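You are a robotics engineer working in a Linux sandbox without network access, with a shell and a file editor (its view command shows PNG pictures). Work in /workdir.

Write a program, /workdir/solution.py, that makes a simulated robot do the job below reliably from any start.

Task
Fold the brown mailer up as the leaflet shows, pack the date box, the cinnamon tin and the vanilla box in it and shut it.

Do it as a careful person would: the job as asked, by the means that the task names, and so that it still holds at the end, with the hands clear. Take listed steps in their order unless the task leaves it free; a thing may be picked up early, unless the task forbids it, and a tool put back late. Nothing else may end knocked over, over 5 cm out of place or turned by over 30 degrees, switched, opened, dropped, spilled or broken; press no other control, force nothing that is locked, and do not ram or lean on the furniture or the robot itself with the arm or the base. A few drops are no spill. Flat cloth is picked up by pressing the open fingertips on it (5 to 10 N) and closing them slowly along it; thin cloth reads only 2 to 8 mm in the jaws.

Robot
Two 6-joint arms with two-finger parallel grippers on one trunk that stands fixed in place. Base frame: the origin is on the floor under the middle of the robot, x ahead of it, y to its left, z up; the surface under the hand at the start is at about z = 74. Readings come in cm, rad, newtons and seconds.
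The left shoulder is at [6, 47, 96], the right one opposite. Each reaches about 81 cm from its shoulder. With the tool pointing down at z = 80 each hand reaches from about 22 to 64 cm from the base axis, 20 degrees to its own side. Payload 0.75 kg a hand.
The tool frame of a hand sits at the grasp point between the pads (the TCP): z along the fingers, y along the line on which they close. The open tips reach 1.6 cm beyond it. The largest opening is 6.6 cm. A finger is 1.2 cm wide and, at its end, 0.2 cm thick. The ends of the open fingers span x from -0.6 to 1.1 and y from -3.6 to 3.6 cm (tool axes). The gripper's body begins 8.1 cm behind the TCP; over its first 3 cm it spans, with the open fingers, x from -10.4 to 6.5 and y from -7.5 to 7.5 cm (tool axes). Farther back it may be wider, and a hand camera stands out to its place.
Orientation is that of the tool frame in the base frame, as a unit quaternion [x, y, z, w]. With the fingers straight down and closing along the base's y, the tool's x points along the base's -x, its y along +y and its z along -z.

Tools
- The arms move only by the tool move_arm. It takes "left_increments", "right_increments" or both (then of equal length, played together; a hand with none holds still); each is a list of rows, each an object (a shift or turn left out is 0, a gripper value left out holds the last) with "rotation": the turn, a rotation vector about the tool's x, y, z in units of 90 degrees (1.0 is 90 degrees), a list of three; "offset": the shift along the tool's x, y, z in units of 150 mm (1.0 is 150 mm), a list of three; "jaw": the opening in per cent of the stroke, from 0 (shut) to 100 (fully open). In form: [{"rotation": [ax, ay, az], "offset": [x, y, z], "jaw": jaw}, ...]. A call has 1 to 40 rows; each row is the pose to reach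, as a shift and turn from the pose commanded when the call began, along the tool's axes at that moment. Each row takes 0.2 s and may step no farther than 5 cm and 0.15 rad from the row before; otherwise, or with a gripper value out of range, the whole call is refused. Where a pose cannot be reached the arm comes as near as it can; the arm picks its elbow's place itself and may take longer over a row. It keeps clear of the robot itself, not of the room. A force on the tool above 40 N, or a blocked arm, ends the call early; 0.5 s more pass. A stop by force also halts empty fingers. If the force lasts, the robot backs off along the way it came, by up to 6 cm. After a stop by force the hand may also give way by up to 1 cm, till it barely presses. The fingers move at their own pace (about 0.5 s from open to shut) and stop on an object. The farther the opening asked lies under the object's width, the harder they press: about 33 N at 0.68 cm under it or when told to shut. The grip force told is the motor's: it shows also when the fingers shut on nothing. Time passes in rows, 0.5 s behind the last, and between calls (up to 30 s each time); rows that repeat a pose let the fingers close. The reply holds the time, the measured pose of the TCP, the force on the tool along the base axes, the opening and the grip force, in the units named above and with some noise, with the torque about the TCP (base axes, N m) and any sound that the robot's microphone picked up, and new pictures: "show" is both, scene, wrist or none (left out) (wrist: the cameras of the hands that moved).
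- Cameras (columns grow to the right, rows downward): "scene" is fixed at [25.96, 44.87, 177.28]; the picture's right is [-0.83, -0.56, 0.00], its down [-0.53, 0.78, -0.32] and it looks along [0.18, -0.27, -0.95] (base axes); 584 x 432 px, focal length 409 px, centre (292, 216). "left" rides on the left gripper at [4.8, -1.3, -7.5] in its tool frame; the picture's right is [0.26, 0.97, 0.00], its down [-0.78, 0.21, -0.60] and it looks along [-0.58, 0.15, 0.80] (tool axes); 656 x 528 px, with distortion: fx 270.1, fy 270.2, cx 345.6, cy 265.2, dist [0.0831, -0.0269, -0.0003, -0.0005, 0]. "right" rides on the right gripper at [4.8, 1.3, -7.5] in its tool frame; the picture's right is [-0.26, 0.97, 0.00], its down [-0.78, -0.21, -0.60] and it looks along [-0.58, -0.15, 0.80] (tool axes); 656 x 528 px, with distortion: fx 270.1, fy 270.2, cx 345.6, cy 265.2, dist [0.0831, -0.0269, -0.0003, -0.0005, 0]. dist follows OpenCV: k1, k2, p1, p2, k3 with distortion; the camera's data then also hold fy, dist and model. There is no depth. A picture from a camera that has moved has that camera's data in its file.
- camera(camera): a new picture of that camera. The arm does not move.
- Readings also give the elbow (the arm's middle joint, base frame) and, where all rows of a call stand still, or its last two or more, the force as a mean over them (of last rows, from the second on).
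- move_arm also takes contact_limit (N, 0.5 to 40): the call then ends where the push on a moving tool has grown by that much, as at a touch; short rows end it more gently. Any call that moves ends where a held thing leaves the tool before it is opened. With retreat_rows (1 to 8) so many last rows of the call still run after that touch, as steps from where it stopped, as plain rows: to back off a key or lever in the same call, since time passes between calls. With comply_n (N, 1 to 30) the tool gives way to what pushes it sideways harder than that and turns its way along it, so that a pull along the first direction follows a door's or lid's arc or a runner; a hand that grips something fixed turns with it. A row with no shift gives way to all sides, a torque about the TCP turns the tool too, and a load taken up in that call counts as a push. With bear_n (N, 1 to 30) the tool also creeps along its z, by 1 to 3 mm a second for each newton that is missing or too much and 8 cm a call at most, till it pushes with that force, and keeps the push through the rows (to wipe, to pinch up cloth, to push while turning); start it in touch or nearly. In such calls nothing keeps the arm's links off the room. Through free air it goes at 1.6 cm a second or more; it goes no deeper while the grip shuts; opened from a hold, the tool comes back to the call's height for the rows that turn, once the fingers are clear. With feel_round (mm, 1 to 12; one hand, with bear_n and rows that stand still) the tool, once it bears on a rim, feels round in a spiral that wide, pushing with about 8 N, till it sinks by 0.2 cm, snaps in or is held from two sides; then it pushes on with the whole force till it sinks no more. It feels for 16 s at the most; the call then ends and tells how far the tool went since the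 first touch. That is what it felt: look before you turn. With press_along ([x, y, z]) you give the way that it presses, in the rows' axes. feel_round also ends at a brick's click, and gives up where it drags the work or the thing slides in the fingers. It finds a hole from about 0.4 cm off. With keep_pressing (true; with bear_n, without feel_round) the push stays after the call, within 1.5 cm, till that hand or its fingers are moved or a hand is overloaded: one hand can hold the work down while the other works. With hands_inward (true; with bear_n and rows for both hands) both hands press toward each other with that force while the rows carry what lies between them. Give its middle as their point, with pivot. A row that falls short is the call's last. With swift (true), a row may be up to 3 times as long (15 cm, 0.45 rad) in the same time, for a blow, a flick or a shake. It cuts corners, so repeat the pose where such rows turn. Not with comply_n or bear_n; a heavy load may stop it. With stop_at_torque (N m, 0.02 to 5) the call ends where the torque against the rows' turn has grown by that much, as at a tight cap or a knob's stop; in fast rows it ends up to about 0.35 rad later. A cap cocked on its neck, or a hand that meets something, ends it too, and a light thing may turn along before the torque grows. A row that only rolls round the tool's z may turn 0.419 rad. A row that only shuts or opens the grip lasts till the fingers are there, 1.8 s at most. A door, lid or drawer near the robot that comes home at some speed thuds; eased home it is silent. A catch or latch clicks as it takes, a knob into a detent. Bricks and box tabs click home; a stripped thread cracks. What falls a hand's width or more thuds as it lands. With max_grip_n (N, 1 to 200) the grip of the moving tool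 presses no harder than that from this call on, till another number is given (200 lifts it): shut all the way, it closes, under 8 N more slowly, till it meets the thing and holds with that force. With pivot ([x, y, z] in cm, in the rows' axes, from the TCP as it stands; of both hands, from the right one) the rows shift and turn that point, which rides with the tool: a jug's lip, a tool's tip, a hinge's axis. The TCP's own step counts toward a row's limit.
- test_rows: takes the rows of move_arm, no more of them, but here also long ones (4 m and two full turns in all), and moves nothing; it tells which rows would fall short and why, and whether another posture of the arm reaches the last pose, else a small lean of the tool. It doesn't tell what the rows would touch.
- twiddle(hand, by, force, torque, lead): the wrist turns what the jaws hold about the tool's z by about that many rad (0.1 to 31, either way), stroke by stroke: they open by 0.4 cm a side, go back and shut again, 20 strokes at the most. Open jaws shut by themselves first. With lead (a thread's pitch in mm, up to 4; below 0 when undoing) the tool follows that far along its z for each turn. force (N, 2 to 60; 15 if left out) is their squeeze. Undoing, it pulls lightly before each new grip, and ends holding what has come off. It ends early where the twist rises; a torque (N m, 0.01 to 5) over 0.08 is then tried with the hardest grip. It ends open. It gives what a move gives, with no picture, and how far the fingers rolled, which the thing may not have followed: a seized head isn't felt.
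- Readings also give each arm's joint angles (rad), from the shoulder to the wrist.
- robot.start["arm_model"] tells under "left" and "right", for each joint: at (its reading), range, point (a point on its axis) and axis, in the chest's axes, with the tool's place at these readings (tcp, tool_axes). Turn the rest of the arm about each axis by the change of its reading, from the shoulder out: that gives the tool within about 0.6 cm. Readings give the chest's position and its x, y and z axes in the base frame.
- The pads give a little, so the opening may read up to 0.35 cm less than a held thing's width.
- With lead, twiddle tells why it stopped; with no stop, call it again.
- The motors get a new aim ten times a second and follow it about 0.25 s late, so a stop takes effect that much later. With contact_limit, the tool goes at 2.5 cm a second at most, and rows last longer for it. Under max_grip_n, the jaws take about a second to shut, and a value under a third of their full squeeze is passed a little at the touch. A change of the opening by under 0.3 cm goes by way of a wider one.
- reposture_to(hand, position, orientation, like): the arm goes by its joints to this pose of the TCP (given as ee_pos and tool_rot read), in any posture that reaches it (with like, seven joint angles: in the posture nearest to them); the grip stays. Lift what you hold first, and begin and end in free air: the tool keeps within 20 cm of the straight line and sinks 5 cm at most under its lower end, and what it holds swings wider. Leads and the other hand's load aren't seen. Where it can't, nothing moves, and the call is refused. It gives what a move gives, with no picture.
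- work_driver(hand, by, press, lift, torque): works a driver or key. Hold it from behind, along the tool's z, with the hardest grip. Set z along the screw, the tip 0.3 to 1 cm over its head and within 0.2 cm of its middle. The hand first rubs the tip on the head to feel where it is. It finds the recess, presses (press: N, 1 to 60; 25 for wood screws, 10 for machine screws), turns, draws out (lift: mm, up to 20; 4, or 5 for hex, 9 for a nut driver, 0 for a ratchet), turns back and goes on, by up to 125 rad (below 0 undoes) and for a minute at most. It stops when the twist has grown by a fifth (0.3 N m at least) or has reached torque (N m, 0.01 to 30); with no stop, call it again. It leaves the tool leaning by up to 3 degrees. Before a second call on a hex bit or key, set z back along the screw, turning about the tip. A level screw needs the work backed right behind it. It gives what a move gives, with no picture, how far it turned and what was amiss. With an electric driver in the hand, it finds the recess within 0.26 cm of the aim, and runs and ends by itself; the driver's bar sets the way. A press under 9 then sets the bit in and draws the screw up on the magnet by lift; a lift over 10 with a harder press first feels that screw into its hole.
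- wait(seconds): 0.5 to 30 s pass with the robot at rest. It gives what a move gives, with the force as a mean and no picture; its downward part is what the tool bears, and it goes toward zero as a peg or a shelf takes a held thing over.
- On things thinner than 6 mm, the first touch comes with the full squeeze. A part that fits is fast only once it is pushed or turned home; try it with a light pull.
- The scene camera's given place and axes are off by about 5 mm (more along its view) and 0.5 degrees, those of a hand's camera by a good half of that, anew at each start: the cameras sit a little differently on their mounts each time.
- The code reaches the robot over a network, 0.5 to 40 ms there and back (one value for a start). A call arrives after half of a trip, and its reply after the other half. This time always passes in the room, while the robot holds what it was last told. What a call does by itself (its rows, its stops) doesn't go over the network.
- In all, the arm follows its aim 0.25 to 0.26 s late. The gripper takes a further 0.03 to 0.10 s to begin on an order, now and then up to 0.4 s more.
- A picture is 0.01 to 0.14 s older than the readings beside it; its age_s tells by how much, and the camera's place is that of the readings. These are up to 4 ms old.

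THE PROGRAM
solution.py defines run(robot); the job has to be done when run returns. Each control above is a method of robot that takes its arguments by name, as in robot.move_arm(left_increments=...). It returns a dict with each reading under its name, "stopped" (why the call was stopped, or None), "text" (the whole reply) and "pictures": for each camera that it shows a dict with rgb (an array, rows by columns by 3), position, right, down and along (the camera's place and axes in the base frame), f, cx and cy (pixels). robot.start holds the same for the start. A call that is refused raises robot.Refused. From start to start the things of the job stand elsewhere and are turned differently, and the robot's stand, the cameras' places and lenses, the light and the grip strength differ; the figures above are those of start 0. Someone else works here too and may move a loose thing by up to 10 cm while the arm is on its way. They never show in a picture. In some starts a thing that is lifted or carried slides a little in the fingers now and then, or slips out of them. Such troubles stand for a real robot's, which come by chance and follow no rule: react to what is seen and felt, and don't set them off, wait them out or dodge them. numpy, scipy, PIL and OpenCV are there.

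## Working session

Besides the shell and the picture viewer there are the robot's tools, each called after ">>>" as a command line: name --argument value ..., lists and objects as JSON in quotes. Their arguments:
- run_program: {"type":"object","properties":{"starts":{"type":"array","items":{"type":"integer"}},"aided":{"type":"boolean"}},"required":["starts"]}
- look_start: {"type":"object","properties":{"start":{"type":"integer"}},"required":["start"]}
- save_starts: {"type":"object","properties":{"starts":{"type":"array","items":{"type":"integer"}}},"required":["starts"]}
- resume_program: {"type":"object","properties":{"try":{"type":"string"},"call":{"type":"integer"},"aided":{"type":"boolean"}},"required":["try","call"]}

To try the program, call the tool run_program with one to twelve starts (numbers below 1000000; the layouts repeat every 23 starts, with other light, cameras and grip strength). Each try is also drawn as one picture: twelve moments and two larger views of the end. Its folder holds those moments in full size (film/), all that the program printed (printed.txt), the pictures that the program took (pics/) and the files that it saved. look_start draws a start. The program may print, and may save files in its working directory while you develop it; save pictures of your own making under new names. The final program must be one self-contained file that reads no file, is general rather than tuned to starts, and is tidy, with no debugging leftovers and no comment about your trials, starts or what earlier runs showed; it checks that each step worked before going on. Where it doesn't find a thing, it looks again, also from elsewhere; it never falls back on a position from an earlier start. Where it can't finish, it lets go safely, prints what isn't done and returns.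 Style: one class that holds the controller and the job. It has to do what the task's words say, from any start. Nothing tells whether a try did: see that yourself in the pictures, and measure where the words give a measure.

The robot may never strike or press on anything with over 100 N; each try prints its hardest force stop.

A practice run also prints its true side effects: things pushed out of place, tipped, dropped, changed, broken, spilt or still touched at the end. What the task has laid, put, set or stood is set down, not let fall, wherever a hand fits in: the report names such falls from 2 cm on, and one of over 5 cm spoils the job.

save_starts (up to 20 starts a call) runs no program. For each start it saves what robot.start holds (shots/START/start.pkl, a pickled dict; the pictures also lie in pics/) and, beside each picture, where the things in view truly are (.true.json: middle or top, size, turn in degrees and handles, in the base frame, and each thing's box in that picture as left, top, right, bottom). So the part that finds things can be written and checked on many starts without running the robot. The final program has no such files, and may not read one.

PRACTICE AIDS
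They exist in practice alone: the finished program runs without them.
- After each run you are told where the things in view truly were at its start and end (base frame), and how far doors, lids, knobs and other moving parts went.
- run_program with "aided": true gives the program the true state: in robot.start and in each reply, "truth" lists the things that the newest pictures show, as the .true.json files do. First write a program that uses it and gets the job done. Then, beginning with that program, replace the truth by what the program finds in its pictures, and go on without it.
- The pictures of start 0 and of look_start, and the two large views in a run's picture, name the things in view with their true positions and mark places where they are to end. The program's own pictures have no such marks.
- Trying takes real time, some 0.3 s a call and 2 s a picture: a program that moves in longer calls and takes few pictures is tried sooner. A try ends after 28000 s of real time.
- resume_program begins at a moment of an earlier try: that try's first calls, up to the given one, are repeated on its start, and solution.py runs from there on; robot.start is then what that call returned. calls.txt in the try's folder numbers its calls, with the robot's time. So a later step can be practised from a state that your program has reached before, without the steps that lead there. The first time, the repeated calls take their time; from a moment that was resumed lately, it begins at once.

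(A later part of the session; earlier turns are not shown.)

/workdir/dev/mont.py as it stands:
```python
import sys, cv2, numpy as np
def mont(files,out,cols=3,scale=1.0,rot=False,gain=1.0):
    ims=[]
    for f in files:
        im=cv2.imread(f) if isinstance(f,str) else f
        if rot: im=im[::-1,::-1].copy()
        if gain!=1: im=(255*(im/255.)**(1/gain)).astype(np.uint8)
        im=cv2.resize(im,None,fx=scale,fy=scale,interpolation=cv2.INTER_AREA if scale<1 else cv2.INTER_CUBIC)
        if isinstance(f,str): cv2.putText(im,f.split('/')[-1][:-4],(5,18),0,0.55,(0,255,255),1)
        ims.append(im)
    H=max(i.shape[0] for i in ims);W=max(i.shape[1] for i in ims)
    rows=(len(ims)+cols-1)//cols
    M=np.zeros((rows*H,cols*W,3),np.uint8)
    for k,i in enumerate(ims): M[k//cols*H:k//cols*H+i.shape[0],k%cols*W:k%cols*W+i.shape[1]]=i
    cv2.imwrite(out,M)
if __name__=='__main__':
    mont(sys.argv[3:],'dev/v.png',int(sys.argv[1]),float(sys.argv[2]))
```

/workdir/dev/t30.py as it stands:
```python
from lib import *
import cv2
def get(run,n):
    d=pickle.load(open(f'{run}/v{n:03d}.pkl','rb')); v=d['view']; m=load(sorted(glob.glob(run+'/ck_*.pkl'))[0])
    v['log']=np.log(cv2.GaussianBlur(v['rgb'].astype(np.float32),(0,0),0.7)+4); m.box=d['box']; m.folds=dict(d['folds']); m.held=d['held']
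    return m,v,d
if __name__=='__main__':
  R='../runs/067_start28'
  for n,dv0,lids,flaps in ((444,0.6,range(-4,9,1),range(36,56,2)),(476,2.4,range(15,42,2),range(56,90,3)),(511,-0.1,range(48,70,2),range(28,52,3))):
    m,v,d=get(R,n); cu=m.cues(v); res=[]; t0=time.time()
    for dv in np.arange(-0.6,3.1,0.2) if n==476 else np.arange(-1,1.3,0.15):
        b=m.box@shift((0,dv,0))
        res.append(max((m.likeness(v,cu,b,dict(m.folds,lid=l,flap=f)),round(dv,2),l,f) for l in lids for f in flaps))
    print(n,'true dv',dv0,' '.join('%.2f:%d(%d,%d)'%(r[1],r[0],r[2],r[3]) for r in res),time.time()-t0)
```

```bash
cd /workdir; cat src/p3_way.py; sed -n 1,130p src/p0_head.py
```

```text
    # ------------------------------------------------------------------------------------ keeping clear

    def arm_points(self, hand, q, jaw):
        """The fingers, the rest of the hand and the arm's links, as balls."""
        frame, joints, _ = self.links(hand, q)
        fingers, palm = (place(frame, np.vstack([half, half * (1, -1, 1)]))
                         for half in (FINGER[0] + (0, jaw / 2, 0), np.vstack([part[0] for part in PALM])))
        links = np.vstack([np.linspace(joints[3], joints[2], 8), np.linspace(joints[2], joints[0], 8)])
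        return balls(fingers), balls(palm), balls(links, ARM_RADIUS)

    def panel(self, name, state={}):
        """Where a panel of the blank's drawing is. A state may name other folds and another place of the box."""
        return state.get("box", self.box) @ panel_frames({**self.folds, **state})[name]

    def card_points(self, state={}, names=PANELS):
        """Points all over these panels of the mailer."""
        if self.box is None or not names:
            return NOTHING
        box, frames = state.get("box", self.box), panel_frames({**self.folds, **state})
        points = np.vstack([place(box @ frames[name], PANEL_POINTS[name]) for name in names])
        return balls(points, CARD / 2 - self.slack)

    def assume(self, state):
        """Takes a state as the mailer's present one."""
        self.box = state.get("box", self.box)
        self.folds = {name: state.get(name, angle) for name, angle in self.folds.items()}

    @contextlib.contextmanager
    def imagining(self, state):
        """Takes a state as the mailer's for a while."""
        before = dict(self.folds, box=self.box)
        self.assume(state)
        try:
            yield
        finally:
            self.assume(before)

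    def surroundings(self, hand):
        """All that a hand must keep off besides the mailer."""
        other = OTHER[hand]
        return np.vstack([self.clutter, *self.arm_points(other, self.aim[other], self.jaw[other])])

    def clearance(self, hand, q, jaw, things, touched=NOTHING):
        """How near (cm) the arm comes to the table, the stand and things; the fingers may meet `touched`."""
        frame = self.forward(hand, q)

        def gap(others, solids, inner):
            local = (others[:, :3] - frame[:3, 3]) @ frame[:3, :3]
            near = np.abs(local + (0, 0, 10)).max(1) < 22
            local = local[near]
            local[:, 1] = np.abs(local[:, 1]) - inner
            return min(((planes[:, :3] @ local.T + planes[:, 3:]).max(0) - others[near, 3]).min(initial=9)
                       for _, planes in solids)

        fingers, palm, links = self.arm_points(hand, q, jaw)
        body = balls(self.shoulder[hand] - np.outer((0, 5, 10), UP), BODY_RADIUS)
        everything = np.vstack([things, touched])
        parts = np.vstack([fingers, palm, links[:12]])
        stand = np.hypot(np.maximum(parts[:, 0] - STAND_FRONT, 0), np.maximum(parts[:, 2] - STAND_TOP, 0))
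        tall = everything[everything[:, 2] + everything[:, 3] > links[:, 2].min() - 9]
        arm = cdist(links[:, :3], tall[:, :3]) - tall[:, 3] - ARM_RADIUS
        return min(gap(things, [FINGER], jaw / 2), gap(everything, PALM, 0), 5 * gap(body, PALM, 0), arm.min(initial=9),
                   (stand - parts[:, 3]).min() - 0.5, palm[:, 2].min() - TABLE, links[:, 2].min() - ARM_RADIUS - TABLE,
                   fingers[:, 2].min() - TABLE + 3 * (len(touched) > 0))

    def travel(self, hand, goal):
        """Takes the arm to these joint angles by a way that is clear."""
        things, start = np.vstack([self.surroundings(hand), self.card_points()]), self.aim[hand]

        def room(q):
            gap = self.clearance(hand, q, self.jaw[hand], things)
            if hand == "right" and self.load:
                points = place(self.forward(hand, q) @ self.load["in hand"], good_points(self.load["name"]))
                gap = min(gap, (cdist(points, things[:, :3]) - things[:, 3]).min() - 0.5, points[:, 2].min() - TABLE)
            return gap

        def clear(a, b):
            for q in np.linspace(a, b, int(np.abs(b - a).max() / 0.05) + 2):
                margins = [end + 4 * np.abs(q - at).max() for end, at in zip(ends, (start, goal))]
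                if room(q) < min(2.5, *margins):
                    return False
            return True

        ends = [room(q) - 0.3 for q in (start, goal)]
        raised = [[q - (0, lift, 0, 0, 0, 0) for q in (start, goal)] for lift in (0.15, 0.3, 0.5, 0.8)]
        routes = [[]] + [route for pair in raised for route in (pair[:1], pair[1:], pair)]
        chance = np.random.default_rng(0)
        routes += [[np.clip(q + chance.normal(0, (0.25, 0.25, 0.3, 0.5, 0.5, 0.5)), LOW + 0.1, HIGH - 0.1)
                    for q in raised[k % 4]] for k in range(300)]
        for route in routes:
            stops = [self.aim[hand], *route, goal]
            if all(q[1] > -0.85 for q in route) and all(clear(a, b) for a, b in zip(stops, stops[1:])):
                with contextlib.suppress(self.robot.Refused):
                    for q in stops[1:]:
                        self.swing(hand, q)
                    return
        raise RuntimeError(f"the {hand} arm has no clear way")

    def card_gap(self, state):
        """How near (cm) the mailer comes to the stand and to the goods on their board."""
        points = self.card_points(state)[:, :3]
        stand = np.hypot(np.maximum(points[:, 0] - STAND_FRONT, 0),
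                         np.maximum(np.maximum(points[:, 2] - STAND_TOP, STAND_BOTTOM - points[:, 2]), 0))
        return min(stand.min(), cKDTree(points).query(self.clutter[:, :3], distance_upper_bound=9)[0].min(initial=9))

    def vetted(self, hand, plans, things=None, margin=0.8):
        """Those plans that the arm can follow clear of everything, each with its joint angles. A plan has "steps":
        a tool pose, an opening and the mailer's state. It may name the panels that the fingers "touch" and those
        to "avoid" (else all others), joint angles that it goes on "from", and poses to be in reach "later"."""
        things = self.surroundings(hand) if things is None else things
        for plan in plans:
            path, jaws, states = zip(*plan["steps"])
            touch = plan.get("touch", ())
            rest = plan.get("avoid", [name for name in PANELS if name not in touch])
            if "from" in plan:
                chains = [self.track(hand, plan["from"], path, 99, 9)[1:]]
            else:
                chains = [self.track(hand, q, path[1:], 99, 9) for q in self.postures(hand, path[0])
                          if self.leeway(q[None]) > 0.03]
            chains = [chain for chain in chains if self.leeway(chain) > 0.03
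                      and self.leeway(self.track(hand, chain[-1], plan.get("later", ()), 5, 0.25)) > 0.03]
            chains.sort(key=lambda chain: 0.02 * np.abs(chain[0] - self.aim[hand]).sum() - min(self.leeway(chain), 0.3))
            for chain in chains:
                if all(self.clearance(hand, q, jaw, np.vstack([things, self.card_points(state, rest)]),
                                      self.card_points(state, touch)) > margin
                       for q, jaw, state in list(zip(chain, jaws, states))[::-1]):
                    yield dict(plan, chain=chain, path=path)
                    break

    def feasible(self, hand, plans, margin):
        """The first plan that the arm could follow with the other arm out of the way, or None."""
        return next(self.vetted(hand, plans, self.clutter, margin), None)

    def approach(self, hand, plans, things=None):
        """Goes to the start of the first plan that the arm can follow, and returns it."""
        for plan in self.vetted(hand, plans, things):
            self.travel(hand, plan["chain"][0])
            return plan
        raise RuntimeError(f"the {hand} hand cannot get to its work")

    @staticmethod
    def stay_at(frame):
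        """The plan of being at a pose with open fingers."""
        return {"steps": [(frame, STROKE, {})]}

    def follow(self, hand, steps, **options):
        self.follow_all({hand: steps}, **options)

    def follow_all(self, plans, **options):
        """Takes one hand or both through steps of their plans."""
        self.worked.update(name for steps in plans.values() for _, _, state in steps for name in state)
        self.drive({hand: [(frame, state.get("push", np.zeros(3)), jaw) for frame, jaw, state in steps]
                    for hand, steps in plans.items()}, **options)
        for steps in plans.values():
            self.assume(steps[-1][2])

    def bearing(self, hand, point):
        """The heading (degrees) from the shoulder to a point."""
        x, y, _ = point - self.shoulder[hand]
        return np.degrees(np.arctan2(y, x))

    def park(self, hand):
        """Takes the hand aside, out of the scene camera's view of the work."""
        self.approach(hand, [self.stay_at(tool((32, -60 * SIDE[hand], TABLE + 26), -25 * SIDE[hand], 5))])

    # ------------------------------------------------------------------------------------ calibration

    def viewpoints(self, hand, target, roll, tilt, height):
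        """Tool poses from which the hand's camera looks at a point on the table, or as near it as it can."""
        axis = np.array([-0.58, -0.15 * SIDE[hand], 0.8])
        home = unit((self.shoulder[hand] - target) * (1, 1, 0))
        for back in (0, 5, 10, 15, 20, -6, -12):
            for swerve in (0, 25, -25):
                frame = tool(target + back * home + height * UP, self.bearing(hand, target) + swerve, tilt, roll)
                eye, sight = place(frame, (4.8, 0, -7.5)), frame[:3, :3] @ axis
                seen = eye + sight * (eye[2] - TABLE) / max(-sight[2], 0.6)
                yield self.stay_at(shift((target + back * home - seen) * (1, 1, 0)) @ frame)

    def calibrate(self):
        """Learns where hands and cameras truly are from pictures of the flat blank."""
        stations = ((0, 0, 16, 4), (75, 20, 12, 8), (0, 25, 12, 14), (-75, 35, 10, 0), (-70, 0, 16, 12),
                    (0, -15, 12, -3), (90, 45, 12, 2))
        for hand in HANDS:
            self.move(hand, jaw=STROKE)
            self.park(hand)
        sightings, fingers = [self.find_blank()], []
        for hand in HANDS:
            views = []
            for roll, tilt, height, v in stations:
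                try:
                    self.approach(hand, self.viewpoints(hand, place(self.box, (0, v, 0)), roll, tilt, height))
                except RuntimeError:
                    continue
                views.append(self.look(hand))
                yaw = footing(self.box)[2]
                frame = self.search_blank(views[-1], self.box[:2, 3], 8, yaw + np.radians(np.arange(-12, 13, 2)))
                match = self.fit_blank(views[-1], frame, np.array([1, 1, 1, 0.05, 0.05, 0.05]))[1]
                if len(match[0]) > 60:
                    sightings.append((views[-1], match))
            require(len(views) > 2, f"the {hand} hand cannot get over the blank")
            fingers.append((views[0], self.match_fingers(views)))
            self.park(hand)
        before = self.box
        sightings.append(self.find_blank())
        require(np.abs(place(self.box - before, PANEL_POINTS["lid"])).max() < 0.5, "the blank has been moved")
        require(self.adjust(sightings, fingers) < 1.2, "the cameras do not agree")
        for view, _ in fingers:
            self.balance(view)
        self.find_fixtures(self.posed(sightings[-1][0]))
        self.find_goods()

"""Folds a roll-end mailer from its flat blank, packs three goods in it and shuts it.

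Lengths are in cm and poses are 4 x 4 matrices. The mailer's frame lies on the table under the middle of
its floor: u runs to its right, v toward its lid.
"""
import contextlib
import functools
import itertools
import re

import cv2
import numpy as np
from scipy.ndimage import map_coordinates
from scipy.optimize import least_squares
from scipy.spatial import ConvexHull, cKDTree
from scipy.spatial.distance import cdist
from scipy.spatial.transform import Rotation

HANDS = ("left", "right")
SIDE = {"left": -1, "right": 1}
OTHER = {"left": "right", "right": "left"}
TABLE = 74.0
STAND_FRONT, STAND_BOTTOM, STAND_TOP = 17.7, 77.1, 83.5
UP = np.array([0.0, 0.0, 1.0])

# The arm: links, joint ranges, stiffness (N m per rad) and friction (rad); sag and further friction
# grow with the lever (cm) that the hand's weight has on a joint.
UPPER_ARM, FOREARM, HAND_LENGTH = np.array([5.956, 0.0, 30.0]), 30.0, 19.97
LOW = np.array([-3.0, -1.77, 0.35, -3.0, -1.79, -3.0])
HIGH = np.array([3.0, 1.19, 3.05, 3.0, 2.15, 3.0])
STIFFNESS = np.array([70.0, 240.0, 240.0, 60.0, 110.0, 50.0])
FRICTION = np.radians([0.22, 0.12, 0.26, 0.15, 0.08, 0.25])
SAG_PER_LEVER, FRICTION_PER_LEVER = np.radians(0.021), np.radians(0.008)
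STROKE = 6.6
CREASE, UPRIGHT, LEANING, ROLL_AT = 176, 86, 74, -1.5
EAR, RAISED_EAR = "left back ear", 8
ATTEMPTS = 7
HANGING, ROCKED = (0, 4), (8, 4)
TIP = np.array([0.4, 0.0, 1.6])

# The outline of the open fingers' ends as the left hand's camera sees it, in the plane of the tips.
FINGER_OUTLINES = ([(-1.37, -3.78), (-0.12, -3.33), (0.92, -3.33), (0.59, -4.28)],
                   [(0.59, 4.53), (0.89, 3.28), (-0.12, 3.28), (-1.44, 4.16)])

# The goods in the order of stacking, with their sizes.
GOODS = {"date box": (10.5, 5.0, 1.7), "cinnamon tin": (8.0, 4.5, 1.6), "vanilla box": (15.0, 3.0, 1.6)}
BOARD, BASKET = 1.6, 6.5

# The blank's red, green and blue to a camera without a colour cast, as logarithms over that of its green.
CARD_TINT = np.array([0.17, 0, -0.27])

# Where the mailer stands (x, y, heading) for each part of the work.
LIFTING, CREASING, ROCKING = (35, 25, -68), (41, 26.5, -109), (35.5, 23, -100)
FIRST_SIDE, SECOND_SIDE, PACKING = (38.5, 23, -90), (35, 18, 64), (33, 11, -5)
PRESS_SPOTS = {"right outer": (14, 0), "left outer": (-14, 0), "right inner": (21, 0), "left inner": (-21, 0),
               "floor": (0, -2), "front": (0, -9), "lid": (0, 20)}
ASIDE = sorted(itertools.product((0, 2, -2, 4), (0, 1, -1.5, 2, 3, -3, 4, -4.5, 5, 6, 7.5), (0, -6, 6)),
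               key=lambda aside: np.linalg.norm(aside * np.array([1.5, 1, 0.4])))
SLIPS = ((0, 0, 0), (0.7, 1.2, -4), (0.3, 1.2, 4))
BOWS = ((0, 0), (3, 0), (0, 4), (5, 5), (-4, 4), (0, 9), (8, 0), (6, 10))

# The blank: the right half of its outline, and its panels as parent, crease point, outward way and shape.
CARD = 0.3
HALF_OUTLINE = [(1.3, -13.45), (10, -13.45), (10.1, -13.3), (13.4, -13.15), (15.75, -11.7), (15.75, -6.65),
                (15.5, -6.45), (15.5, -6.15), (17.63, -6.15), (17.63, -5.85), (25.5, -5.55), (25.5, 5.55),
                (17.63, 5.85), (17.63, 6.15), (15.5, 6.15), (15.5, 6.45), (15.75, 6.65), (15.75, 11.7),
                (13.4, 13.15), (10, 13.35), (9.3, 13.6), (10.5, 13.9), (12, 14.8), (14, 16.7), (15.65, 18.9),
                (15.65, 22.5), (9.3, 24.8), (9.3, 25.39), (8.8, 25.39), (8.8, 30.4), (8.3, 31.65), (7, 32.2),
                (0, 32.2)]
PANELS = {
    "floor": (None, (0, 0), (1, 0), [(-10.32, -6.15), (10.32, -6.15), (10.32, 6.15), (-10.32, 6.15)]),
    "front": ("floor", (0, -6.15), (0, -1), [(-10, -13.45), (10, -13.45), (10, -6.15), (-10, -6.15)]),
    "back": ("floor", (0, 6.15), (0, 1), [(-10, 6.15), (10, 6.15), (10, 13.48), (-10, 13.48)]),
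    "lid": ("back", (0, 13.48), (0, 1), [(-9.3, 13.48), (9.3, 13.48), (9.3, 25.39), (-9.3, 25.39)]),
    "flap": ("lid", (0, 25.39), (0, 1), [(-8.8, 25.39), (8.8, 25.39), (8.8, 30.4), (8.3, 31.65), (7, 32.2),
                                         (-7, 32.2), (-8.3, 31.65), (-8.8, 30.4)]),
}
SIDE_PANELS = {
    "front ear": ("front", 10.0, [(10, -13.3), (13.4, -13.15), (15.75, -11.7), (15.75, -6.5), (10, -6.45)]),
    "back ear": ("back", 10.0, [(10, 6.45), (15.75, 6.5), (15.75, 11.7), (13.4, 13.15), (10, 13.3)]),
    "outer": ("floor", 10.32, [(10.32, -6.15), (17.63, -6.15), (17.63, 6.15), (10.32, 6.15)]),
    "top": ("outer", 17.63, [(17.63, -5.85), (18.31, -5.85), (18.31, 5.85), (17.63, 5.85)]),
    "inner": ("top", 18.31, [(18.31, -5.85), (25.5, -5.55), (25.5, 5.55), (18.31, 5.85)]),
    "wing": ("lid", 9.17, [(9.17, 13.6), (10.5, 13.9), (12, 14.8), (14, 16.7), (15.65, 18.9), (15.65, 22.5),
                           (9.17, 24.8)]),
}
PANELS.update({
    f"{side} {name}": (f"{side} {parent}" if parent in SIDE_PANELS else parent, (sign * crease, 0), (sign, 0),
                       [(sign * u, v) for u, v in shape[::sign]])
    for side, sign in SIDE.items() for name, (parent, crease, shape) in SIDE_PANELS.items()})


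def require(condition, otherwise):
    if not condition:
        raise RuntimeError(otherwise)


def unit(vector):
    vector = np.asarray(vector, float)
    return vector / np.linalg.norm(vector, axis=-1, keepdims=True)


def pose(rotation=np.eye(3), position=(0, 0, 0)):
    matrix = np.eye(4)
    matrix[:3, :3], matrix[:3, 3] = rotation, position
    return matrix


def turn(axis, degrees, point=(0, 0, 0)):
    """The turn about an axis through a point."""
    rotation = cv2.Rodrigues(unit(axis) * np.radians(degrees))[0]
    return pose(rotation, point - rotation @ point)


def shift(vector):
    return pose(position=vector)


def nudge(six):
    """The pose given by three shifts and a rotation vector."""
    return pose(cv2.Rodrigues(np.array(six[3:], float))[0], six[:3])


def on_table(x, y, yaw):
    return nudge(np.array([x, y, TABLE, 0, 0, yaw]))


def footing(frame):
    """The x, y and heading (rad) of a pose."""
    return np.array([*frame[:2, 3], np.arctan2(frame[1, 0], frame[0, 0])])
```

View /workdir/runs/087_start258/film.png

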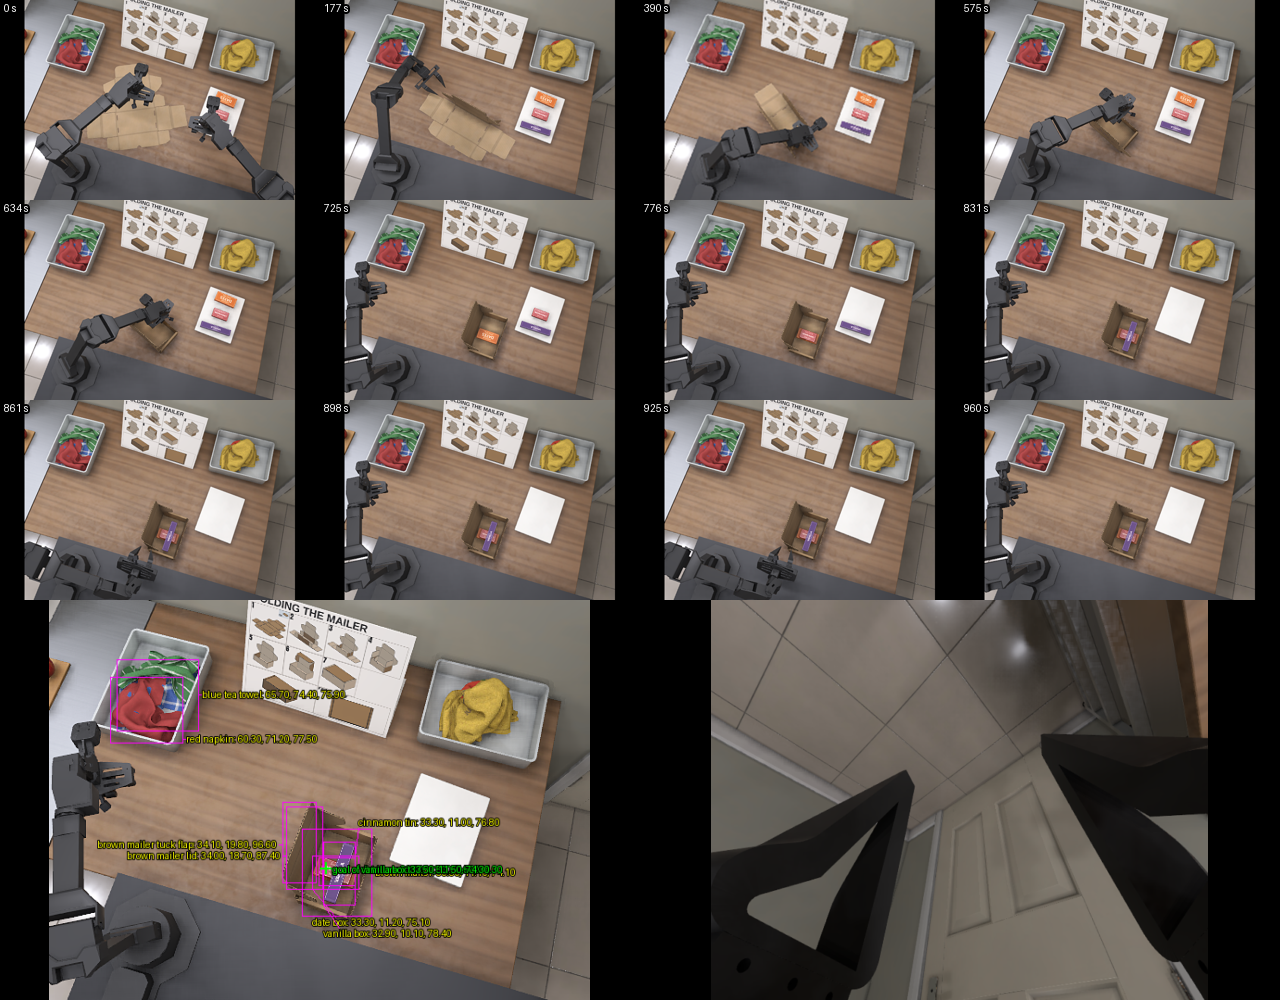

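```bash
cd /workdir; cat dev/x9.py; cat dev/pv.py; cat dev/lib.py; cat dev/ov.py; ls runs/087_start258/pics | tr '\n' ' '; ls runs/085*/ | head -60 | tr '\n' ' '
```

```text
from pv import *
m=load('../runs/083_start119/ck_s4.pkl'); R='../runs/086_start246/pics/'; m.look=lambda c:pic(sorted(glob.glob(R+'*scene.png'))[1]); m.find_blank()
m.folds=dict(load('../runs/083_start134/ck_s9.pkl').folds); m.locked=['left','right']; m.held={}; m.box=on_table(33,12,np.radians(-4))
for f in sorted(glob.glob(R+'*scene.png')):
    n=int(f.split('/')[-1][:3])
    if 440<n<560:
        v=pic(f); m.look=lambda c:v; o=''
        if n<465: m.observe()
        elif n==472: m.assume({'flap':48}); m.observe_lid()
        elif n==487:
            m.assume(m.closing_states()[12])
            with m.imagining({}): m.observe_lid(); o=(footing(m.box),m.folds['lid'],m.folds['flap'])
        elif (n-497)%22 in(0,): m.observe('lid','flap','left wing','right wing')
        elif (n-497)%22==1 and n>490: m.observe_lid()
        elif (n-497)%22==2: continue
        else: o='apart %.1f'%apart(m.fit_mailer(v)['box'],m.box)
        print(n,footing(m.box),round(m.folds['lid']),round(m.folds['flap']),o)
from lib import *
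import cv2
def pic(f):
    v=json.load(open(f[:-4]+'.json')); v['rgb']=cv2.imread(f)[...,::-1].copy(); v['camera']=f.split('_')[-1][:-4]
    v['given']=v['pose']=pose(np.c_[v["right"], v["down"], v["along"]], v["position"]); v['log']=np.log(cv2.GaussianBlur(v['rgb'].astype(np.float32),(0,0),0.7)+4); return v
import sys,pickle,json,glob,time,os
import numpy as np
np.set_printoptions(precision=2,suppress=True,linewidth=200)
SRC=''.join(open(f).read() for f in sorted(glob.glob('/workdir/src/p[0-8]*.py')))
exec(compile(SRC,'src','exec'))
sys.path.insert(0,'/workdir/dev')
from mont import mont
class Fake:
    def __init__(s,i):
        s.start=pickle.load(open(f'/workdir/shots/{i}/start.pkl','rb')); s.pics=dict(s.start['pictures'])
        s.truth={t['name']:t for c in ('left','right','scene') for t in json.load(open(glob.glob(f'/workdir/shots/{i}/pics/*{c}.true.json')[0]))['things']}
    def camera(s,camera): return {'pictures':{camera:s.pics[camera]}}
def yaw_of(T): return np.degrees(np.arctan2(T[1,0],T[0,0]))

def load(ck,view=None):
    n,d=pickle.load(open(ck,'rb')); m=MailerPacker.__new__(MailerPacker); d.pop('pinch',None); d.setdefault('slack',0.); m.__dict__.update(d)
    if view:
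        v=pickle.load(open(view,'rb')); m.aim=dict(v['aim']); m.jaw=dict(v['jaw']); m.box=v['box']; m.folds=dict(v['folds'])
    return m
def why(m,hand,plans,things=None,n=12):
    things=m.surroundings(hand) if things is None else things
    k=0
    for plan in plans:
        path,jaws,states=zip(*plan['steps']); touch=plan.get('touch',()); rest=[x for x in PANELS if x not in touch]
        for q in ([plan['from']] if 'from' in plan else m.postures(hand,path[0])):
            ch=m.track(hand,q,path,99,9)[1:]; lw=m.leeway(ch)
            if lw<0.03:
                if lw>-0.6: L=np.minimum(ch-LOW,HIGH-ch); i,j=np.unravel_index(L.argmin(),L.shape); print('  lee %.2f step %d joint %d swing %.2f'%(lw,i,j,np.abs(np.diff(ch,axis=0)).max(initial=0)))
                continue
            c=[m.clearance(hand,q,j,np.vstack([things,m.card_points(f,rest)]),m.card_points(f,touch)) for q,j,f in zip(ch,jaws,states)]
            print('z',path[-1][:3,2],'lee %.2f'%lw,'clear',np.round(c,1)); k+=1
        if k>=n: break
def layout(i):
    f=Fake(i); m=MailerPacker(f); t=f.truth; b=t.get('brown mailer') or t.get('brown mailer inside')
    m.box=on_table(*b['centre'][:2],np.radians(b['yaw'])); b=t.get('goods board')
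    if b is None:
        c=t['cinnamon tin']; b=dict(centre=c['centre'],yaw=c['yaw'])
    g=np.array([(x,y,z) for x in np.linspace(-9.5,9.5,11) for y in np.linspace(-12.5,12.5,13) for z in (0.15,1.6) if z>1 or abs(x)>9 or abs(y)>12]+[(x,y,3.2) for x in np.linspace(-6,6,7) for y in np.linspace(-10.5,10.5,11)])
    m.clutter=balls(place(on_table(*b['centre'][:2],np.radians(b['yaw'])),g)); m.fixtures=pickle.load(open('/workdir/dev/fix.pkl','rb'))[i]; m.clutter=np.vstack([m.clutter,m.fixtures]); return m
def where(B): return '(%.0f %.0f %.0f)'%(*B[:2,3],yaw_of(B))
def showlog(run,ck,a,b,tip=TIP,hand=None,box=None):
    m=load(ck); B=np.linalg.inv(m.box if box is None else box)
    for n,h,sent,q,w,way,push,aim in pickle.load(open(run+'/log.pkl','rb')):
        if a<=n<=b and hand in (None,h):
            T=B@m.forward(h,q+m.zero[h]); A=B@m.forward(h,aim+m.zero[h])
            print(n,h[0],'tip',place(T,tip),'aim',place(A,tip),'F',(B[:3,:3]@w[:3]).round(1),'push',(B[:3,:3]@push).round(1),'y',T[:3,1].round(1))
class Dry(MailerPacker):
    """offline stand-in: plays nothing, the arm is where it is aimed"""
    def play(s,orders):
        for h in orders: s.sent[h]=orders[h][-1][0]
    def swing(s,h,g): s.aim[h]=g; s.sent[h]=s.forward(h,g)
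    def joints(s,h): return s.aim[h] if hasattr(s,'aim') else MailerPacker.joints(s,h)
    def rep(s,h,tag='',tip=None): print('rep',h,tag)
    def see(s,tag='',cam=''): pass
    def observe(s,tag='',cam=''): print('observe',tag)
    def ck(s,n): print('ck',n)
    note=rep
class Mute:
    Refused=KeyError
    def wait(s,**k): pass
def dry(exp,ck,view=None,prep=None):
    m=load(ck,view); m.__class__=Dry; m.robot=Mute(); g=dict(globals()); exec(open(exp).read(),g)
    if prep: prep(m)
    g['experiment'](m); return m
def culprit(m,hand,plan,things=None):
    """nearest thing per step"""
    things=m.surroundings(hand) if things is None else things
    path,jaws,states=zip(*plan['steps']); touch=plan.get('touch',())
    ch=max((m.track(hand,q,path,99,9)[1:] for q in m.postures(hand,path[0])),key=m.leeway); out=[]
    for q,j,s in zip(ch,jaws,states):
        c={n:(m.clearance(hand,q,j,NOTHING,m.card_points(s,[n])) if n in touch else m.clearance(hand,q,j,m.card_points(s,[n]),balls(np.array([[500,0,0]])))) for n in PANELS}
        c['things']=m.clearance(hand,q,j,things,balls(np.array([[500,0,0]]))); c['none']=m.clearance(hand,q,j,NOTHING,balls(np.array([[500,0,0]])))-1e-6
        n=min(c,key=c.get); out.append('%s %.1f'%(n.replace('left ','L').replace('right ','R'),c[n]))
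    return 'lee %.2f '%m.leeway(ch)+' | '.join(out)
def margin_of(m,hand,plan,things=None,floor=-9):
    things=m.surroundings(hand) if things is None else things
    path,jaws,states=zip(*plan['steps']); touch=plan.get('touch',()); rest=[x for x in PANELS if x not in touch]
    ch=max((m.track(hand,q,path,99,9)[1:] for q in m.postures(hand,path[0])),key=m.leeway); lw=m.leeway(ch)
    if lw<0.03: return -9,lw
    w=9
    for q,j,f in list(zip(ch,jaws,states))[::-1]:
        w=min(w,m.clearance(hand,q,j,np.vstack([things,m.card_points(f,rest)]),m.card_points(f,touch)))
        if w<floor: break
    return w,lw
Dry.ang=lambda s,*a:''
Dry.heard=lambda s,x:2
def truth_of(v): return pickle.load(open(v,'rb'))['truth']

class Walk(Dry):
    """offline walk through the whole job"""
    def observe(s,*a,**k):
        if sys._getframe(1).f_code.co_name=='right_back': s.folds['back']=min(s.folds['back']+1.5,86)
        if not k.get('tilts',(0,0))[0]: s.box=on_table(*footing(s.box))
    def flap_sticks_out(s): return False
    def confirm(s,within=0): pass
    def observe_lid(s): pass
    def observe_side(s,side): pass

    def note(s,*a): pass
    def bear(s,*a): pass
    def plough(s,h,plan,f): s.aim[h]=plan['chain'][-1]; s.sent[h]=s.forward(h,s.aim[h]); s.move(h,shift(-2.5*plan['ways'][0]+UP)@s.aimed(h)); return 3.6
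    def grip(s,h,n): s.held[h]=n
    def fit_good(s,n,f,sp): s.reply=dict(s.reply,right_width=GOODS[n][1]); return f
    def find_goods(s):
        for n in GOODS:
            t=s.truth[n]; s.goods[n]=shift((0,0,t['foot_top_z'][0]-TABLE))@on_table(*t['centre'][:2],np.radians(t['yaw']))
def walker(i):
    m=layout(i); m.truth=Fake(i).truth; m.__class__=Walk; m.robot=Mute()
    for h in HANDS: m.park(h)
    return m
def walk(i,upto=99,m=None,start=1):
    import traceback
    m=m or walker(i); o='%2d %s'%(i,where(m.box))
    for k,(name,f) in list(enumerate(m.stages()))[start:upto]:
        t0=time.time()
        try: f(); o+=' | %s %.0fs'%(where(m.box) if k in(1,2,3,6) else k,time.time()-t0)
        except Exception as e:
            tb=traceback.extract_tb(sys.exc_info()[2]); o+=' FAIL %s: %r at %s'%(name,e,'>'.join('%s:%d'%(t.name,t.lineno) for t in tb[1:] if t.name!='<lambda>')); break
    print(o,flush=True); return m
def resumed(ck):
    m=load(ck); m.__class__=Walk; m.robot=Mute(); m.truth=pickle.load(open(sorted(glob.glob(os.path.dirname(ck)+'/v*.pkl'))[-1],'rb'))['truth']; return m
# ov.py RUN n,n,.. : picture crops with the true (green) and believed-after-fit (yellow) outlines
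from lib import *
from t30 import get
NAMES={'front wall':'front','back wall':'back','lid':'lid','tuck flap':'flap',**{f'{d} {a}':f'{d} {b}' for d in HANDS for a,b in (('front ear','front ear'),('back ear','back ear'),('outer wall','outer'),('wall top','top'),('inner wall','inner'),('lid wing','wing'))}}
def truefolds(d): return {NAMES[k[13:]]:t['now'] for k,t in d['truth'].items() if k[13:] in NAMES and 'now' in t}
def draw(im,view,box,folds,c0,k,col):
    F=panel_frames(folds)
    for n,P in PANEL_CORNERS.items(): cv2.polylines(im,[np.int32(((project(view,place(box@F[n],P))-c0)+0.5)*k)],True,col,1)
def crop(view,box,k=3,r=75):
    c=project(view,place(box,(0,0,4))).astype(int); c0=np.clip(c-r,0,np.array(view['rgb'].shape[1::-1])-2*r)
    return cv2.resize(view['rgb'][c0[1]:c0[1]+2*r,c0[0]:c0[0]+2*r],None,fx=k,fy=k,interpolation=cv2.INTER_CUBIC),c0
if __name__=='__main__':
    ims=[]
    for n in map(int,sys.argv[2].split(',')):
        m,v,d=get(sys.argv[1],n); m.locked=d['locked']; st=m.fit_mailer(v,*(d['ask'] or ()))
        a,c0=crop(v,st['box']); b=a.copy(); draw(b,v,st['box'],st,c0,3,(255,255,0)); c=a.copy(); draw(c,v,st['box'],{**st,**truefolds(d)},c0,3,(0,255,0)); ims.append(np.hstack([a,b,c]))
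    cv2.imwrite('v.png',np.vstack(ims)[...,::-1])
000_left.json 000_left.png 000_right.json 000_right.png 000_scene.json 000_scene.png 008_scene.json 008_scene.png 011_left.json 011_left.png 016_left.json 016_left.png 023_left.json 023_left.png 030_left.json 030_left.png 034_left.json 034_left.png 037_left.json 037_left.png 042_left.json 042_left.png 049_right.json 049_right.png 053_right.json 053_right.png 055_right.json 055_right.png 059_right.json 059_right.png 061_right.json 061_right.png 063_right.json 063_right.png 068_right.json 068_right.png 071_scene.json 071_scene.png 072_scene.json 072_scene.png 076_scene.json 076_scene.png 084_scene.json 084_scene.png 107_scene.json 107_scene.png 123_scene.json 123_scene.png 143_scene.json 143_scene.png 152_scene.json 152_scene.png 157_scene.json 157_scene.png 161_scene.json 161_scene.png 163_scene.json 163_scene.png 177_scene.json 177_scene.png 179_scene.json 179_scene.png 182_scene.json 182_scene.png 194_scene.json 194_scene.png 210_scene.json 210_scene.png 212_scene.json 212_scene.png 224_scene.json 224_scene.png 231_scene.json 231_scene.png 233_scene.json 233_scene.png 235_scene.json 235_scene.png 237_scene.json 237_scene.png 243_scene.json 243_scene.png 266_scene.json 266_scene.png 287_scene.json 287_scene.png 291_scene.json 291_scene.png 295_scene.json 295_scene.png 304_scene.json 304_scene.png 314_scene.json 314_scene.png 316_scene.json 316_scene.png 328_scene.json 328_scene.png 349_scene.json 349_scene.png 351_scene.json 351_scene.png 352_scene.json 352_scene.png 365_scene.json 365_scene.png 371_scene.json 371_scene.png 376_scene.json 376_scene.png 380_scene.json 380_scene.png 381_scene.json 381_scene.png 394_scene.json 394_scene.png 403_scene.json 403_scene.png 404_scene.json 404_scene.png 409_scene.json 409_scene.png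 413_scene.json 413_scene.png 414_scene.json 414_scene.png 424_scene.json 424_scene.png 426_scene.json 426_scene.png 434_scene.json 434_scene.png 435_scene.json 435_scene.png 440_right.json 440_right.png 449_right.json 449_right.png 454_right.json 454_right.png 459_scene.json 459_scene.png 464_scene.json 464_scene.png 476_scene.json 476_scene.png 477_scene.json 477_scene.png 478_scene.json 478_scene.png 483_right.json 483_right.png 491_right.json 491_right.png 496_right.json 496_right.png 501_scene.json 501_scene.png 506_scene.json 506_scene.png 518_scene.json 518_scene.png 519_scene.json 519_scene.png 520_scene.json 520_scene.png 525_right.json 525_right.png 537_right.json 537_right.png 542_right.json 542_right.png 547_scene.json 547_scene.png 553_scene.json 553_scene.png 565_scene.json 565_scene.png 566_scene.json 566_scene.png 572_scene.json 572_scene.png 584_scene.json 584_scene.png 585_scene.json 585_scene.png 591_scene.json 591_scene.png 602_scene.json 602_scene.png 603_scene.json 603_scene.png 609_scene.json 609_scene.png 620_scene.json 620_scene.png 621_scene.json 621_scene.png 626_scene.json 626_scene.png 637_scene.json 637_scene.png 638_scene.json 638_scene.png 643_scene.json 643_scene.png 654_scene.json 654_scene.png 655_scene.json 655_scene.png 660_scene.json 660_scene.png calls.txt ck_s3.pkl ck_s4.pkl ck_s5.pkl film film.png log.pkl log.txt pics printed.txt solution.py v134.pkl v138.pkl v140.pkl v153.pkl v155.pkl v158.pkl v169.pkl v183.pkl v185.pkl v198.pkl v203.pkl v204.pkl v210.pkl v212.pkl v214.pkl v216.pkl v218.pkl v220.pkl v225.pkl v245.pkl v265.pkl v269.pkl v273.pkl v276.pkl v284.pkl v293.pkl v295.pkl v309.pkl v314.pkl v315.pkl v333.pkl v339.pkl v340.pkl v352.pkl v358.pkl 
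```

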